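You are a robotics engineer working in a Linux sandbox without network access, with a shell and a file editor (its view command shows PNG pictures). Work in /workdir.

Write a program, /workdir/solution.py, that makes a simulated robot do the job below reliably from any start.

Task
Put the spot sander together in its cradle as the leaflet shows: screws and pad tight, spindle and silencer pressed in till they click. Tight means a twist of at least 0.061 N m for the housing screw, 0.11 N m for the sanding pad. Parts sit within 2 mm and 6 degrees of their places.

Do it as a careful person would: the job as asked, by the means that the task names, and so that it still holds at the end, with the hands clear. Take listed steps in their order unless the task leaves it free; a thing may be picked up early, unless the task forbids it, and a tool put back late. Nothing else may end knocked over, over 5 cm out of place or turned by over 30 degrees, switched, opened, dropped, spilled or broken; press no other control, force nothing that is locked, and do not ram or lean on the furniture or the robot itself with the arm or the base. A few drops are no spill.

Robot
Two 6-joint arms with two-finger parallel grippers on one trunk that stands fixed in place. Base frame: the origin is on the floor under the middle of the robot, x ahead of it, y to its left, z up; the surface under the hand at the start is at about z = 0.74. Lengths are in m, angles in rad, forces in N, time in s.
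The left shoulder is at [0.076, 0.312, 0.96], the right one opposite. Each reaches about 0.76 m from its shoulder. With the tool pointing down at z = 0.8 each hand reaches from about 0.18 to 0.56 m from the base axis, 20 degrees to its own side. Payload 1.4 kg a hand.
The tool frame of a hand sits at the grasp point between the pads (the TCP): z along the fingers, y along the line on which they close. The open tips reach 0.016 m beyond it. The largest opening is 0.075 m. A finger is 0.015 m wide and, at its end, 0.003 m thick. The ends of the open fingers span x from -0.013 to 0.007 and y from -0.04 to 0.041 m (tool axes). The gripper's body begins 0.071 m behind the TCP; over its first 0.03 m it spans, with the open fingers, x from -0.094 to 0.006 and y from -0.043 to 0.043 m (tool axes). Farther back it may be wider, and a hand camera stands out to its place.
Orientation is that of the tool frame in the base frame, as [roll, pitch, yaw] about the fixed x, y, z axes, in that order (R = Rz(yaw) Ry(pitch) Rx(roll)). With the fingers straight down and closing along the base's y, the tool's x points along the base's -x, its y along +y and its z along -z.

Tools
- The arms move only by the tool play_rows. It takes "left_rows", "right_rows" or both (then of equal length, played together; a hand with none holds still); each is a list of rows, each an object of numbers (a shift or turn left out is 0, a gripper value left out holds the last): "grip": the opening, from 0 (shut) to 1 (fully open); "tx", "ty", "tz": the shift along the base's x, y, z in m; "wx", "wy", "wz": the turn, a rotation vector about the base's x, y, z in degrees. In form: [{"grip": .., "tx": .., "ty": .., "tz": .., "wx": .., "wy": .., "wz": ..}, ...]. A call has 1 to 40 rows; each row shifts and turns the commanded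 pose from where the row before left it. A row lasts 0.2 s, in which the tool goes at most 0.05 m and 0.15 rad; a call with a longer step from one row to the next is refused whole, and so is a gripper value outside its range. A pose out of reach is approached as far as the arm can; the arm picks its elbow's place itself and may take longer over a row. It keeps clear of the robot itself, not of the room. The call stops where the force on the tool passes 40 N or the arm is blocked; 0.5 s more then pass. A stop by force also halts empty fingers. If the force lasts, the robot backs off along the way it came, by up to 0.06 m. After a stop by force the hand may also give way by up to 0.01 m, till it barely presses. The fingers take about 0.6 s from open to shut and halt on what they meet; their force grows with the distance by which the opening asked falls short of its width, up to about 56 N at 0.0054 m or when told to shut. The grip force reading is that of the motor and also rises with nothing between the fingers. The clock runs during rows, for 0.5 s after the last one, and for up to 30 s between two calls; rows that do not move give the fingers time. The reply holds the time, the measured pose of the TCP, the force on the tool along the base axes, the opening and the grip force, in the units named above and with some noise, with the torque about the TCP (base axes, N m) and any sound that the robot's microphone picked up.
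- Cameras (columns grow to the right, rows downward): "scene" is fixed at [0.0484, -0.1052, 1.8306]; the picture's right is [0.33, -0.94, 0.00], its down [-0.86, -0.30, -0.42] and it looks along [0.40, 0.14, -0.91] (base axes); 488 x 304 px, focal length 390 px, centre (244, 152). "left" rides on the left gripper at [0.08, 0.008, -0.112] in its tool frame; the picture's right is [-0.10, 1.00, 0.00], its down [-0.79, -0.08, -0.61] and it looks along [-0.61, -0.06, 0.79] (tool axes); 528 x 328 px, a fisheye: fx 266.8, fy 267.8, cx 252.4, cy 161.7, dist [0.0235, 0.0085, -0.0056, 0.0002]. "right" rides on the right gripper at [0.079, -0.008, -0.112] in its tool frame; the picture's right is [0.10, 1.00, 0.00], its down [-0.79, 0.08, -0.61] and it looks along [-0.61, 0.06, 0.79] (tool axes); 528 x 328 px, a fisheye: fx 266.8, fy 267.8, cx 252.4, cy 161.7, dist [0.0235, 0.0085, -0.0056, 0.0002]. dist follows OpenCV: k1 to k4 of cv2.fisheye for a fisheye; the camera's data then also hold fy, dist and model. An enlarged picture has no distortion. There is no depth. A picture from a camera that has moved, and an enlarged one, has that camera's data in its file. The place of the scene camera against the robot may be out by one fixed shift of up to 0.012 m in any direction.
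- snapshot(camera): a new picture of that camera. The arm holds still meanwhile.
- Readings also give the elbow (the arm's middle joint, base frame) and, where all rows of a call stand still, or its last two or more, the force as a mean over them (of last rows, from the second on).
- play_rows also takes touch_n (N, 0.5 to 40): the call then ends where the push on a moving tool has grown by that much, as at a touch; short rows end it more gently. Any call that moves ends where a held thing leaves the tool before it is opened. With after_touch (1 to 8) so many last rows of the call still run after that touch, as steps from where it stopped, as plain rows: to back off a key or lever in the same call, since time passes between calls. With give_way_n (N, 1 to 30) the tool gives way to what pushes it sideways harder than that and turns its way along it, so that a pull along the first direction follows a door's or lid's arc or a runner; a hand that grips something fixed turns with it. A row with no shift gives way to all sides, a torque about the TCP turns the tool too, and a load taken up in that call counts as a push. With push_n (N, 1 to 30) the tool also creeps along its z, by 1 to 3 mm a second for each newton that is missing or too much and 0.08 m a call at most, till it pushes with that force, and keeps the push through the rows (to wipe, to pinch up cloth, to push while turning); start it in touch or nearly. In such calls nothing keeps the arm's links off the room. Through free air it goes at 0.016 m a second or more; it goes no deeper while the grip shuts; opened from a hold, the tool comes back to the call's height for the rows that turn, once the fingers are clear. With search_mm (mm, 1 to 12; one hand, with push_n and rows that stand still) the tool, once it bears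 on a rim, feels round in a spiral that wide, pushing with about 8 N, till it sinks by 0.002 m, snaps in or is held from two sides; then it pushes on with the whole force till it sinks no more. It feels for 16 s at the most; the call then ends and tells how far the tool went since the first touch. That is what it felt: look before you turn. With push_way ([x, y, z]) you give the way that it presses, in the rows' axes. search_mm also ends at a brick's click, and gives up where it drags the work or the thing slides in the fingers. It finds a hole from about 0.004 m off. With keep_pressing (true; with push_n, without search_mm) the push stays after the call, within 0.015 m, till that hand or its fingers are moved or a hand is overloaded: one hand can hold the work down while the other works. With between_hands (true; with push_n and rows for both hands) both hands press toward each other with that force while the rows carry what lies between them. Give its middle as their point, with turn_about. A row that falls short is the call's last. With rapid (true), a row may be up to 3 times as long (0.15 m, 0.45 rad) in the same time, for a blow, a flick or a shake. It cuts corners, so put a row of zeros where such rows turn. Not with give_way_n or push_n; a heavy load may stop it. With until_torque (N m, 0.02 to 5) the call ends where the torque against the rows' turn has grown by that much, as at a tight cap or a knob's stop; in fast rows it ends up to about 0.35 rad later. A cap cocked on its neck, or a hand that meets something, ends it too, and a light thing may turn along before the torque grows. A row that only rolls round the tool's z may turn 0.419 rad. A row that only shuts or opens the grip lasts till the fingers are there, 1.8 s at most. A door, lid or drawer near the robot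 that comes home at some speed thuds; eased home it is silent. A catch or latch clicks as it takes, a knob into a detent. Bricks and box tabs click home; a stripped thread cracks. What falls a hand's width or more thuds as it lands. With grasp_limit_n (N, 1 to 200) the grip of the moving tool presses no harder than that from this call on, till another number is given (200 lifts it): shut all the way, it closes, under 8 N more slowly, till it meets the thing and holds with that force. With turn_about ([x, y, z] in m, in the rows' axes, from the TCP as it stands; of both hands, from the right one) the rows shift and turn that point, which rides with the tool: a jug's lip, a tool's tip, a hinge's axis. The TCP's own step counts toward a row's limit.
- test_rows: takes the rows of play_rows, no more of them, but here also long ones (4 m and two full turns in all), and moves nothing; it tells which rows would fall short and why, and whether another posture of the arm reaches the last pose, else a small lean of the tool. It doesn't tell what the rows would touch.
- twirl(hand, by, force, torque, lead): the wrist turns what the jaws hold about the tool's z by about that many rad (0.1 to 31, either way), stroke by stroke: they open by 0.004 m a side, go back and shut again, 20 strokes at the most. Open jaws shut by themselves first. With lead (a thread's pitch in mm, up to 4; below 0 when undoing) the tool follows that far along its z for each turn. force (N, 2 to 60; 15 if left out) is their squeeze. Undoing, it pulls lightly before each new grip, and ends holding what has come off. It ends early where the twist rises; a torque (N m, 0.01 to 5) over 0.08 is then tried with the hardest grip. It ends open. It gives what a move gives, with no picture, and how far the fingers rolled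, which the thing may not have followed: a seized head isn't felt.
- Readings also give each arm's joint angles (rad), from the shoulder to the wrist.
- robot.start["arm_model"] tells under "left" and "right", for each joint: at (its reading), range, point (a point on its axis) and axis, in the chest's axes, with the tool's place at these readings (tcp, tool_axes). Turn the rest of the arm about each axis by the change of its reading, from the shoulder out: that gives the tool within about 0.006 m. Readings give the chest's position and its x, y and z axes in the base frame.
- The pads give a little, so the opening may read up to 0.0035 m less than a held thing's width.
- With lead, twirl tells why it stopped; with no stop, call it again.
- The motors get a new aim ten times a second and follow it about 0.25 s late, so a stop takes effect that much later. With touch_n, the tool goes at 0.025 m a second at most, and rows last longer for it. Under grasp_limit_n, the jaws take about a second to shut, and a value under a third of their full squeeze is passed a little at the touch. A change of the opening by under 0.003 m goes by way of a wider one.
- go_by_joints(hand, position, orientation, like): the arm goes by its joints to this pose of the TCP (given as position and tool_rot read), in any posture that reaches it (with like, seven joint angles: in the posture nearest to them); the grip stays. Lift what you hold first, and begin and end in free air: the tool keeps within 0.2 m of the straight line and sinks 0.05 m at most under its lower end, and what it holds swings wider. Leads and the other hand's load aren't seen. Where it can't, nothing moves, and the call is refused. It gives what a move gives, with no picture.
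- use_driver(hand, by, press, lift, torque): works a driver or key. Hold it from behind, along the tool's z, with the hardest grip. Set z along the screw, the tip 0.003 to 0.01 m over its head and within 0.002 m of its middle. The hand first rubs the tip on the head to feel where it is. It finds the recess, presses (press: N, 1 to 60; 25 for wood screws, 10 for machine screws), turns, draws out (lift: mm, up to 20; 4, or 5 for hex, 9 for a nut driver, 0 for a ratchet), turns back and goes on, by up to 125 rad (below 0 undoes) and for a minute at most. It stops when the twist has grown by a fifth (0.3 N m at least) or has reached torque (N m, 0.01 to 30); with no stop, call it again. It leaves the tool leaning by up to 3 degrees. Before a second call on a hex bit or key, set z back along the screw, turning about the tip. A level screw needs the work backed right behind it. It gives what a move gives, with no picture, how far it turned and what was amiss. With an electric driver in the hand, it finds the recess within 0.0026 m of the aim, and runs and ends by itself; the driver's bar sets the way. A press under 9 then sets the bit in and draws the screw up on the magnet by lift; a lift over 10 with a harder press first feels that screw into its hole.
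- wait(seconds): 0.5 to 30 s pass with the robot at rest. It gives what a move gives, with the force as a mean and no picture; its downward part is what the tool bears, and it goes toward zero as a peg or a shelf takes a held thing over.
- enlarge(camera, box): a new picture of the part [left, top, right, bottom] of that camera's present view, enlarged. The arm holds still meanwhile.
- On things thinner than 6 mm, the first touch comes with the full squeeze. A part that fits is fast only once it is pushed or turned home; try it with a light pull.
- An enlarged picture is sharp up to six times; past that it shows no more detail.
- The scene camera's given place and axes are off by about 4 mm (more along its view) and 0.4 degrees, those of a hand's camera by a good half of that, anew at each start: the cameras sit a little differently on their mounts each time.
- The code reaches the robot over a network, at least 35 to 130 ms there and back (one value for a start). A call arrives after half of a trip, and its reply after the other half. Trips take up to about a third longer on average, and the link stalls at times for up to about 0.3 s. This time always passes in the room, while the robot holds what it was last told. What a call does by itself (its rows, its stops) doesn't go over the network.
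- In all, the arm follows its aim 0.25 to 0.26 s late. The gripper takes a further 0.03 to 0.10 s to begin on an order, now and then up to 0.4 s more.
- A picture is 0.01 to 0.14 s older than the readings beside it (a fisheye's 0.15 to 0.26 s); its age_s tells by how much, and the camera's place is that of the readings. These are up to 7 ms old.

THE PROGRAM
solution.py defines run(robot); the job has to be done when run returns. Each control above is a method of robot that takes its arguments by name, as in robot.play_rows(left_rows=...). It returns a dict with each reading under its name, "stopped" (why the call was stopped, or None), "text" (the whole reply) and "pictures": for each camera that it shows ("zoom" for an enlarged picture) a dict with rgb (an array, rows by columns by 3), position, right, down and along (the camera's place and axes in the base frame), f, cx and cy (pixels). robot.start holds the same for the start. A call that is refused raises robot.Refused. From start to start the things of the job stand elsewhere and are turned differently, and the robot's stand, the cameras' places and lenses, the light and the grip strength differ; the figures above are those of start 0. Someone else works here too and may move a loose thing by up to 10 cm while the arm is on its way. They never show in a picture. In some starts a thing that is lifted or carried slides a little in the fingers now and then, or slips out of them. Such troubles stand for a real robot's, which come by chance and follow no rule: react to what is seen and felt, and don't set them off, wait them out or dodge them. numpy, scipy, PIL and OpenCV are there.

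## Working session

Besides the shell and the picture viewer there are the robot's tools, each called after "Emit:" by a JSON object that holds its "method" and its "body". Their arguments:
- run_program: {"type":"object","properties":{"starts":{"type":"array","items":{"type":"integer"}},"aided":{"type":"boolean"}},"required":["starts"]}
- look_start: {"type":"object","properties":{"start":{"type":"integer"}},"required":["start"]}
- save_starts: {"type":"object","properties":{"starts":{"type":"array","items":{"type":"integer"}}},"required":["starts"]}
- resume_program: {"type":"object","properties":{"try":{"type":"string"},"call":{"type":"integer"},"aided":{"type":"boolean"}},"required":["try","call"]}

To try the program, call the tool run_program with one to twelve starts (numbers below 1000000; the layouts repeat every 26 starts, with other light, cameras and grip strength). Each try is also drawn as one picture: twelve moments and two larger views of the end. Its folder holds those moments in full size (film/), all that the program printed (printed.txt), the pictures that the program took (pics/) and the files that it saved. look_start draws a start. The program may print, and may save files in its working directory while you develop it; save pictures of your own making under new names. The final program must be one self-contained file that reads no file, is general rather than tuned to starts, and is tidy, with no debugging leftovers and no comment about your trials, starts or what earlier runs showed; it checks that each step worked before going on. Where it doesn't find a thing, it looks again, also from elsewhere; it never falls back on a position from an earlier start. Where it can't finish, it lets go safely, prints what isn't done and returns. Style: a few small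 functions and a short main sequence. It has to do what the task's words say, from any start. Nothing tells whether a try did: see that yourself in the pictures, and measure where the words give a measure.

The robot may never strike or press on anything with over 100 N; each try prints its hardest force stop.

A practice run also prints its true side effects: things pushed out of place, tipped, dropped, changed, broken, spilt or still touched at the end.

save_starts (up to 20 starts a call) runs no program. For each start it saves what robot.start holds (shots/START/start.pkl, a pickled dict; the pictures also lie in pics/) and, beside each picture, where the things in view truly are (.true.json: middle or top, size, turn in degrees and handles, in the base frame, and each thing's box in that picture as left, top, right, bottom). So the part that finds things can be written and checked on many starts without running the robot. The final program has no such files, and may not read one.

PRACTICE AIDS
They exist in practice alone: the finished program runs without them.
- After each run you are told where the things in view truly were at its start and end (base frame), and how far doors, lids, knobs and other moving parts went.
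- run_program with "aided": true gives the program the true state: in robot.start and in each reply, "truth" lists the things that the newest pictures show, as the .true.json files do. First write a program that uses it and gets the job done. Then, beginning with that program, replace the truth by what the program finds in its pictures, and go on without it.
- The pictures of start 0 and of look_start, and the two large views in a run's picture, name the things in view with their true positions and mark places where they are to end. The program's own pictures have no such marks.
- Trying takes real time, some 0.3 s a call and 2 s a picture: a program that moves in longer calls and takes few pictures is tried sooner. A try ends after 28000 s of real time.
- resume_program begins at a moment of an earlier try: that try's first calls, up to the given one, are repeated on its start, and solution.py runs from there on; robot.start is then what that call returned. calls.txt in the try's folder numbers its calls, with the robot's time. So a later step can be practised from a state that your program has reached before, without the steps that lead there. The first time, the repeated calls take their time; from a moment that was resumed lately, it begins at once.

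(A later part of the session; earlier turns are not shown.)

```bash
cd /workdir; ls; ls src tools; wc src/* tools/*
```

```text
old
pics
runs
shots
solution.py
src
start0
tools
v
src:
a_kin.py
b_shape.py
c_models.py
d_vision.py
e_arm.py
f_plan.py
g_bench.py
h_hands.py
i_steps.py
j_survey.py
k_main.py

tools:
an1.py
an10.py
an11.py
an12.py
an13.py
an2.py
an3.py
an4.py
an5.py
an6.py
an7.py
an8.py
an9.py
bp.py
cr.py
dev.py
downs.py
e2.py
e3.py
e4.py
ed.py
ex.py
ff.py
ff2.py
kin0.py
lay.py
lay2.py
lays.py
lib.py
mk.sh
mont.py
pf.py
pf2.py
pf3.py
pf4.py
sim.py
t1.py
t2.py
t3.py
t4.py
v1.py
x1.py
x2.py
x3.py
x4.py
x5.py
x6.py
x7.py
x8.py
   140    725   4719 src/a_kin.py
   139    903   6708 src/b_shape.py
   140    916   6356 src/c_models.py
   208   1391  10382 src/d_vision.py
   282   1682  13517 src/e_arm.py
   167   1129   7948 src/f_plan.py
   196   1403  11209 src/g_bench.py
   304   2067  15280 src/h_hands.py
    97    771   5724 src/i_steps.py
   118    856   6660 src/j_survey.py
   111    439   3975 src/k_main.py
    15     32    755 tools/an1.py
    24     54   1346 tools/an10.py
    18     53   1153 tools/an11.py
    14     60    823 tools/an12.py
    19     32    988 tools/an13.py
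    16     52    805 tools/an2.py
    17     49    923 tools/an3.py
    22     71   1377 tools/an4.py
    16     52   1067 tools/an5.py
    14     51    777 tools/an6.py
    19     78   1343 tools/an7.py
     7     36    425 tools/an8.py
    18     37   1101 tools/an9.py
    31     50   1978 tools/bp.py
    33     77   2088 tools/cr.py
   112    413   6159 tools/dev.py
    19     81    924 tools/downs.py
    25     51   1249 tools/e2.py
    36    116   2070 tools/e3.py
    23     52   1246 tools/e4.py
     6     44    531 tools/ed.py
    44    133   2452 tools/ex.py
    83    298   4770 tools/ff.py
    43    144   2977 tools/ff2.py
    19     37    865 tools/kin0.py
    15     36    699 tools/lay.py
    18     68    998 tools/lay2.py
     9     32    475 tools/lays.py
    48    142   2577 tools/lib.py
     2     12    137 tools/mk.sh
    14     44    758 tools/mont.py
    49    143   3116 tools/pf.py
    33    109   2409 tools/pf2.py
    34     85   2049 tools/pf3.py
     7     14    404 tools/pf4.py
    16     58    901 tools/sim.py
    16     45    744 tools/t1.py
    10     33    699 tools/t2.py
     7     32    656 tools/t3.py
    18     62   1354 tools/t4.py
     8     46    597 tools/v1.py
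    62    168   3194 tools/x1.py
    19     61    996 tools/x2.py
    33     73   1921 tools/x3.py
    19     29   1226 tools/x4.py
    21     33   1014 tools/x5.py
    29     61   1733 tools/x6.py
    19     40   1211 tools/x7.py
    58    174   3436 tools/x8.py
  3159  16035 165974 total
```

```bash
cd /workdir; cat src/a_*.py src/b_*.py src/c_*.py
```

```text
from collections import namedtuple
from contextlib import suppress
from functools import partial

import numpy as np
import cv2
from scipy.linalg import block_diag
from scipy.spatial import ConvexHull
from scipy.spatial.transform import Rotation

MM = 0.001
DEG = np.pi / 180
TABLE = 0.74
UP = np.array([0.0, 0.0, 1.0])


# ---------------------------------------------------------------- poses

def pose(p=(0, 0, 0), R=np.eye(3)):
    T = np.eye(4)
    T[:3, :3], T[:3, 3] = R, p
    return T


def rot(v):
    return cv2.Rodrigues(np.asarray(v, float))[0]


def rotvec(R):
    return Rotation.from_matrix(R[:3, :3]).as_rotvec()


def flat(x=0.0, y=0.0, z=0.0, yaw=0.0):
    return pose((x, y, z), rot((0, 0, yaw)))


def inv(T):
    return pose(-T[:3, :3].T @ T[:3, 3], T[:3, :3].T)


def carry(T, points):
    """Points in the frame of a pose, or of each of many poses, as points in the outer frame."""
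    return np.asarray(points) @ T[..., :3, :3].swapaxes(-1, -2) + (T[:3, 3] if T.ndim == 2 else T[..., None, :3, 3])


def shifted(T, by):
    T = T.copy()
    T[..., :3, 3] += by
    return T


def nudged(T, d):
    """T shifted by d[:3] and turned about its own origin by d[3:]."""
    return pose(T[:3, 3] + d[:3], rot(d[3:]) @ T[:3, :3])


def turned(T, about, angle):
    """T turned about the upright through a point."""
    return flat(*about[:2], yaw=angle) @ flat(*-about[:2]) @ T


def gap(A, B):
    """The nudge that takes A to B."""
    return np.r_[B[:3, 3] - A[:3, 3], rotvec(B[:3, :3] @ A[:3, :3].T)]


def yaw_of(T):
    return np.arctan2(T[1, 0] - T[0, 1], T[0, 0] + T[1, 1])


def wrap(a, period=2 * np.pi):
    return (a + period / 2) % period - period / 2


def unit(v):
    return v / np.maximum(np.linalg.norm(v, axis=-1, keepdims=True), 1e-12)


def tool(p, heading, lean):
    """Fingers down and closing level, their tips leant forward toward the heading."""
    return pose(p, rot((0, 0, heading)) @ rot((0, np.pi - lean, 0)))


# ---------------------------------------------------------------- the arm's linkage

SHOULDER = {'left': np.array([0.06, 0.3, 0.96]), 'right': np.array([0.06, -0.3, 0.96])}
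UPPER, FORE, FORE_BEND, WRIST = 0.264, np.hypot(0.245, 0.06), np.arctan2(0.06, 0.245), 0.074
TCP_FROM_WRIST = np.array([0.044, 0.0, 0.1663])
LOW = np.array([-2.5, -1.535, 0.3, -1.535, -1.535, -2.059])
HIGH = np.array([2.5, 2.059, 3.054, 1.535, 1.535, 2.059])


def linkage(hand, q):
    """Tool pose, and a point and the axis of each joint."""
    R = rot((0, 0, q[0]))
    across = R[:, 1]
    shoulder = SHOULDER[hand] + 0.02 * R[:, 0]
    elbow = shoulder + R @ [UPPER * np.sin(q[1]), 0, UPPER * np.cos(q[1])]
    slope = q[1] + q[2] - np.pi / 2
    fore = elbow + R @ [FORE * np.cos(slope - FORE_BEND), 0, -FORE * np.sin(slope - FORE_BEND)]
    R = R @ rot((0, slope + q[3], 0))
    wrist, swing = fore + WRIST * R[:, 0], R[:, 2]
    R = R @ rot((0, 0, q[4])) @ rot((0, np.pi / 2, 0)) @ rot((0, 0, q[5]))
    points = np.array([SHOULDER[hand], shoulder, elbow, fore, wrist, wrist])
    axes = np.array([UP, across, across, across, swing, R[:, 2]])
    return pose(wrist + R @ TCP_FROM_WRIST, R), points, axes


def forward(hand, q):
    return linkage(hand, q)[0]


def joints(hand, T):
    """Joint angles for tool poses; out of reach, the elbow's angle comes out under its range."""
    R = T[..., :3, :3]
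    w = np.moveaxis(T[..., :3, 3] - R @ TCP_FROM_WRIST - SHOULDER[hand], -1, 0)
    turn = np.arctan2(w[1], w[0])
    c, s = np.cos(turn)[..., None], np.sin(turn)[..., None]
    ahead, aside = c * R[..., 0, :] + s * R[..., 1, :], c * R[..., 1, :] - s * R[..., 0, :]
    pitch, swing = np.arctan2(-R[..., 2, 2], ahead[..., 2]), np.arcsin(np.clip(aside[..., 2], -1, 1))
    out, up = np.hypot(w[0], w[1]) - 0.02 - WRIST * np.cos(pitch), w[2] + WRIST * np.sin(pitch)
    cos = (out ** 2 + up ** 2 - UPPER ** 2 - FORE ** 2) / (2 * UPPER * FORE)
    bend = np.where(cos <= 1, np.arccos(np.clip(cos, -1, 1)), 1 - cos)
    lift = np.arctan2(out, up) - np.arctan2(FORE * np.sin(bend), UPPER + FORE * np.cos(bend))
    elbow = bend + FORE_BEND
    return np.stack([turn, lift, elbow, pitch + np.pi / 2 - lift - elbow, swing, np.arctan2(aside[..., 0], aside[..., 1])], -1)


def levers(q):
    """About how far out from each joint the weight beyond it hangs."""
    slope = q[..., 1] + q[..., 2] - np.pi / 2
    wrist = 0.12 * np.cos(slope + q[..., 3])
    elbow = wrist + FORE * np.cos(slope - FORE_BEND)
    none = 0 * wrist
    return np.stack([none, elbow + UPPER * np.sin(q[..., 1]), elbow, wrist, 0.05 * np.sin(q[..., 4]), none], -1)


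def slack(q):
    """How far the nearest joint is from its end; negative out of reach."""
    return np.minimum(q - LOW, HIGH - q).min(-1)


# ---------------------------------------------------------------- shapes (built in mm, kept in m)

def polar(r, degrees):
    return r * np.cos(degrees * DEG), r * np.sin(degrees * DEG)


class Shape:
    """Solids and hollows for telling what hides what, and sample points along the edges."""

    def __init__(self, step=1.5):
        self.step, self.solids, self.tops, self.hollows, self.walls = step, [], [], [], []
        self.points, self.tangents, self.dark = np.zeros((0, 3)), np.zeros((0, 3)), np.zeros((0, 3))
        self.low, self.high = np.full(3, np.inf), np.full(3, -np.inf)

    def _solid(self, solid, corners):
        self.solids.append(solid)
        self.tops.append(np.max(corners, 0)[2] * MM)
        self.low, self.high = np.min([self.low, *np.multiply(corners, MM)], 0), np.max([self.high, *np.multiply(corners, MM)], 0)

    @property
    def middle(self):
        return (self.low + self.high) / 2

    @property
    def radius(self):
        return np.hypot((self.high - self.low)[:2].max(), (self.high - self.low)[2]) / 2

    def _edge(self, points, tangents, dark=0.0):
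        self.points = np.vstack([self.points, points * MM])
        self.tangents = np.vstack([self.tangents, np.broadcast_to(tangents, points.shape)])
        self.dark = np.vstack([self.dark, np.broadcast_to(dark, points.shape)])
        return self

    def line(self, a, b, dark=0.0):
        a, b = np.array(a, float), np.array(b, float)
        length = np.linalg.norm(b - a)
        end = min(0.9, length / 4)
        along = np.linspace(end, length - end, max(2, int(length / self.step)))
        return self._edge(a + np.outer(along / length, b - a), (b - a) / length, dark)

    def ring(self, r, z, at=(0, 0), dark=0, gaps=None):
        """A circle; dark is 1 where its inside is the darker side, -1 where its outside is."""
        a = np.linspace(0, 2 * np.pi, max(14, int(2 * np.pi * r / self.step)), endpoint=False)
        if gaps is not None:
            a = a[np.abs(wrap(a, gaps[0])) * r > gaps[1]]
        out = np.c_[np.cos(a), np.sin(a), 0 * a]
        return self._edge(out * r + [*at, z], np.cross(UP, out), -dark * out)

    def disc(self, r, z0, z1, at=(0, 0), rims=(0, 1), wall=True):
        self._solid(np.array([*at, r, z0, z1]) * MM, [(at[0] - r, at[1] - r, z0), (at[0] + r, at[1] + r, z1)])
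        for k in rims:
            self.ring(r, (z0, z1)[k], at)
        if wall:
            self.walls += [np.array([*at, r, z]) * MM for z in np.linspace(z0 + 1, z1 - 1, max(2, int((z1 - z0) / self.step)))]
        return self

    def bore(self, r, z0, z1, at=(0, 0), rims=(1,), dark=0):
        self.hollows.append(np.array([*at, r, z0, z1 + 2]) * MM)
        for k in rims:
            self.ring(r, (z0, z1)[k], at, dark * k)
        return self

    def box(self, size, z0, z1, at=(0, 0), turn=0, edges='tsb', hollow=False):
        R = rot((0, 0, turn * DEG))
        c = np.array([[-1, -1, 0], [1, -1, 0], [1, 1, 0], [-1, 1, 0]]) * [size[0] / 2, size[1] / 2, 0] @ R.T + [*at, 0]
        normals = np.vstack([R.T, -R.T])
        half = np.array([size[0], size[1], z1 - z0 + 4 * hollow]) / 2
        planes = np.c_[normals, (normals @ [*at, (z0 + z1) / 2] + np.r_[half, half]) * MM]
        if hollow:
            self.hollows.append(planes)
        else:
            self._solid(planes, np.vstack([c + z0 * UP, c + z1 * UP]))
        for a, b in zip(c, np.roll(c, 1, 0)):
            for kind, p, q in (('t', a + z1 * UP, b + z1 * UP), ('s', a + z0 * UP, a + z1 * UP), ('b', a + z0 * UP, b + z0 * UP)):
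                if kind in edges:
                    self.line(p, q)
        return self

    def hull(self, corners):
        planes = np.unique(ConvexHull(np.array(corners, float) * MM).equations.round(7), axis=0)
        self._solid(planes * [1, 1, 1, -1], corners)
        return self

    def outline(self, eye):
        """Edge points, their tangents and dark sides, with the round walls' outlines as seen from the eye."""
        P, D = [self.points], [self.tangents]
        if self.walls:
            w = np.array(self.walls)
            to_eye = eye[:2] - w[:, :2]
            facing = np.arctan2(to_eye[:, 1], to_eye[:, 0])
            spread = np.arccos(np.minimum(w[:, 2] / np.linalg.norm(to_eye, axis=1), 1))
            for a in (facing + spread, facing - spread):
                P.append(np.c_[w[:, 0] + w[:, 2] * np.cos(a), w[:, 1] + w[:, 2] * np.sin(a), w[:, 3]])
                D.append(np.tile(UP, (len(w), 1)))
        P = np.vstack(P)
        return P, np.vstack(D), np.vstack([self.dark, np.zeros((len(P) - len(self.dark), 3))])

    def distance(self, points, floor):
        """About how far each point lies outside those solids that stand higher than the floor."""
        found = np.full(points.shape[:-1], np.inf)
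        for s in (s for s, top in zip(self.solids, self.tops) if top > floor):
            if s.ndim == 1:
                d = np.stack([np.hypot(points[..., 0] - s[0], points[..., 1] - s[1]) - s[2], s[3] - points[..., 2], points[..., 2] - s[4]], -1)
            else:
                d = points @ s[:, :3].T - s[:, 3]
            found = np.minimum(found, np.linalg.norm(np.maximum(d, 0), axis=-1) + np.minimum(d.max(-1), 0))
        return found

    def hides(self, points, eye, grow):
        """Which of the points the shape, grown by that much, hides from the eye."""
        rays = eye - points
        hidden = np.zeros(len(points), bool)
        hollows = [passage(h, points, rays, max(-grow, 0) + 1e-5) for h in self.hollows]
        for solid in self.solids:
            a, b = passage(solid, points, rays, grow)
            a = np.maximum(a, 0)
            if (a < b).any():
                for _ in range(2):
                    for enter, leave in hollows:
                        a = np.where((enter <= a) & (a < leave), leave, a)
                hidden |= a < np.minimum(b, 1)
        return hidden


def passage(solid, points, rays, grow):
    """Where rays enter and leave an upright cylinder (x, y, r, z0, z1) or a body bounded by planes."""
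    a, b = np.full(len(points), -np.inf), np.full(len(points), np.inf)
    if solid.ndim == 1:
        p, d = points[:, :2] - solid[:2], rays[:, :2]
        dd, pd = (d * d).sum(1) + 1e-18, (p * d).sum(1)
        root = np.sqrt(np.maximum(pd ** 2 - dd * ((p * p).sum(1) - (solid[2] + grow) ** 2), 0))
        a, b = (-pd - root) / dd, (-pd + root) / dd
        solid = np.array([[0, 0, 1, solid[4]], [0, 0, -1, -solid[3]]])
    speed = rays @ solid[:, :3].T + 1e-15
    t = (solid[:, 3] + grow - points @ solid[:, :3].T) / speed
    return (np.maximum(a, np.where(speed < 0, t, -np.inf).max(1)),
            np.minimum(b, np.where(speed > 0, t, np.inf).min(1)))


# ---------------------------------------------------------------- the bench and the parts
# The bench frame stands on the table under the sander's axis, with the handle along -y.

PINS = [polar(23.5, a) for a in (30, 150)]
SCREW_HOLES = [polar(32.8, a) for a in (90, 210, 330)]
SILENCER_HOLE = (0, -66.05)
VANE_PLACES, SCREW_PLACES = (-68, -34, 0, 34, 68), (100, 68, 36)


def cradle_shape():
    s = Shape(2.5).box((119.5, 169.6), 0, 11.1, (0, -15), edges='t')
    for side in (-1, 1):
        s.ring(3.9, 12.4, (48 * side, 58.2)).ring(3.9, 12.4, (48 * side, -88.4))
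        s.box((13.7, 23.8), 12.5, 33.7, (21.63 * side, -68.05))
    for a in (90, 200, 340):
        s.box((15.74, 27.8), 12.5, 33.7, polar(46.65, a), a)
    return s


def head_shape():
    s = Shape(2.0).disc(38, 12, 38, rims=(1,), wall=False).bore(14.2, 35, 38, rims=(0, 1)).bore(6.45, 20, 35)
    for at in SCREW_HOLES:
        s.bore(2.5, 20, 38, at, dark=1)
    for at in PINS:
        s.disc(1.8, 38, 71, at, rims=())
    s.box((28, 46.8), 12, 36.6, (0, -60.5), edges='t').bore(5.26, 20, 36.6, SILENCER_HOLE, dark=1)
    return s.box((7.5, 7.2), 38, 45, (0, -34.5), edges='').box((18, 50), 14, 34, (0, -108), edges='')


def pinned_shape(height):
    s = Shape().disc(27.9, 0, height)
    for at in PINS:
        s.bore(2.2, 0, height, at, dark=1)
    return s


def rotor_shape():
    s = Shape(1).disc(16, 2, 22, rims=()).disc(9, 0, 2, rims=(), wall=False).bore(6.33, 0, 22, dark=1)
    s.ring(16, 2, gaps=(72 * DEG, 2.4)).ring(16, 22, gaps=(72 * DEG, 2.4))
    for a in range(0, 360, 72):
        R = rot((0, 0, a * DEG))
        s.box((9, 3.56), 0, 22, polar(12.64, a), a, edges='', hollow=True)
        s.line(R @ [8.14, -1.78, 22], R @ [8.14, 1.78, 22], R[:, 0])
        for y in (-1.78, 1.78):
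            s.line(R @ [8.14, y, 22], R @ [15.9, y, 22], -np.sign(y) * R[:, 1]).line(R @ [15.9, y, 2], R @ [15.9, y, 22])
    return s


def housing_shape():
    s = Shape(2).disc(38, 0, 44).disc(18, 44, 55.6).bore(6.63, 0, 55.6, dark=1).bore(28.3, -1, 40, rims=())
    for at in SCREW_HOLES:
        s.bore(2.44, 0, 44, at, dark=1)
    for side in (-1, 1):
        s.line((1.6 * side, -19, 44.1), (1.6 * side, -37.5, 44.1), (side, 0, 0))
    return s


def rack_shapes():
    vanes = Shape(2).box((24, 170), 0, 13.85, edges='ts')
    for y in VANE_PLACES:
        vanes.box((8.2, 3.6), 7, 14, (0, y), edges='t', hollow=True)
    screws = Shape(2.5).box((40, 240), 0, 45, edges='ts').bore(6.4, 0, 45, (0, -65), dark=1).bore(5.5, 36, 45, (0, -2), dark=1)
    for y in SCREW_PLACES:
        screws.bore(2.8, 9, 45, (0, y), dark=1)
    return vanes, screws, Shape(2.5).box((36, 170), 0, 43.8, edges='ts').bore(4.5, 36, 43.8, (0, 45), dark=1)


CRADLE, HEAD = cradle_shape(), head_shape()
VANE_RACK, SCREW_RACK, PAD_RACK = rack_shapes()
HEX_KEY = Shape().box((30, 74), 104, 130, (0, -53), edges='').disc(5, 40, 110, (0, -53), rims=(), wall=False)
LEAFLET = Shape().hull([(x, y, z) for x, z in ((180, 0), (270, 285), (350, 0)) for y in (-290, 200)])
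TRUNK = Shape().box((390, 900), -100, 140, edges='')

BEARING = Shape(1).disc(13.8, 0, 8).bore(6.56, 0, 8, rims=(0, 1)).ring(11.83, 8, dark=1).ring(8.55, 8, dark=-1)
BRONZE_PLATE = pinned_shape(8).bore(9.5, 0, 8)
GREY_PLATE = pinned_shape(8).bore(14.45, 3, 8, rims=(0, 1)).bore(6.75, 0, 3)
CYLINDER = pinned_shape(20).bore(18.86, 0, 20, (0, -2), rims=(0, 1))
ROTOR, HOUSING = rotor_shape(), housing_shape()
VANE = Shape(0.8).box((7.5, 2.9), 0, 19)
SCREW = Shape(0.8).disc(2.4, 0, 50.2, rims=()).ring(2.35, 0.1).ring(2.35, 0.11).disc(4, 50.2, 55)
SPINDLE = Shape().disc(6.09, 4, 60.3, rims=()).disc(4, 0, 4, rims=(), wall=False).disc(19.8, 60.3, 75.9, rims=(0,))
SPINDLE.ring(19.5, 75.9).bore(4.85, 67, 75.9)
SILENCER = Shape(1).disc(5, 0, 9.1, rims=(0,)).disc(8.05, 9.1, 13.1).disc(7, 13.1, 28, rims=(1,))
PAD = Shape(2).disc(4, 0, 14.5, rims=()).disc(31, 14.5, 26.9)


# ---------------------------------------------------------------- the hand, in the tool frame

FINGER_SECTIONS = np.array([(16, 5.6, -4.5, 2.2), (3, 6.9, -14.6, 4.6), (-12, 7.6, -26, 7), (-25, 8.2, -37, 11.5),
                            (-45, 9.2, -58, 19), (-60, 10, -94, 23)])


def finger_shape(side):
    """A finger with its pad at y = 0. A section is its z, the x of its two edges and its thickness."""
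    s = Shape(1)
    corners = np.array([[(x, y * side, z) for x in (front, back) for y in (0, thick)] for z, front, back, thick in FINGER_SECTIONS])
    for a, b in zip(corners, corners[1:]):
        s.hull(np.vstack([a, b]))
    outer = np.array([(6.3, 3.18, 14.8), (6.9, 4.88, 3), (7.3, 6.05, -5), (7.6, 6.92, -12), (8.2, 11.45, -25)])
    inner = np.array([(5.6, 0.53, 16), (-4.5, 0.16, 16), (-23, 0.16, -8), (-36, 0.96, -25)])
    for points, dark in ((outer * (1, side, 1), -side), (inner * (1, side, 1), side)):
            s.line(a, b, (0, dark, 0))
    for _ in range(3):
        s.line((5.6, 0.3 * side, 16), (5.6, 1.3 * side, 16), -UP)
    return s


FINGERS = {side: finger_shape(side) for side in (-1, 1)}
PALM = Shape().box((112, 100), -78, -56, (-40, 0), edges='').disc(32, -200, -78, (-44, 0), rims=(), wall=False)
CAMERA = Shape().box((110, 40), -136, -102, (48, 0), edges='')
LINK = Shape().disc(55, -50, 50)


def fingers(width):
    return [(FINGERS[side], flat(y=side * width / 2)) for side in (-1, 1)]


def finger_balls():
    """Balls (x, y, z, radius) that fill the finger on the +y side."""
    balls = []
    for z in (15, 13, 10.5, 8, 5, 2, -1, -4, -8, -12, -17, -22, -28, -35, -43, -52):
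        front, back, thick = (np.interp(-z, -FINGER_SECTIONS[:, 0], FINGER_SECTIONS[:, k]) for k in (1, 2, 3))
        r = min(thick / 2, 5)
        for y in {r, thick - r}:
            balls += [(x, y, z, r) for x in np.linspace(front - r, back + r, int((front - back) / max(2.2, 1.3 * r)) + 1)]
    return np.array(balls) * MM


FINGER_BALLS = finger_balls()
PALM_BALLS = np.array([(x, y, -68, 12) for x in range(0, -91, -15) for y in range(-48, 49, 16)]
                      + [(x, 0, -122, 10) for x in range(-5, 76, 10)] + [(85, y, -118, 16) for y in (-8, 8)]
                      + [(-44, 0, z, 40) for z in (-110, -140, -170, -200)]) * MM


def hand_balls(width):
    finger = FINGER_BALLS + [0, width / 2, 0, 0]
    return np.vstack([finger, finger * [1, -1, 1, 1], PALM_BALLS])
```

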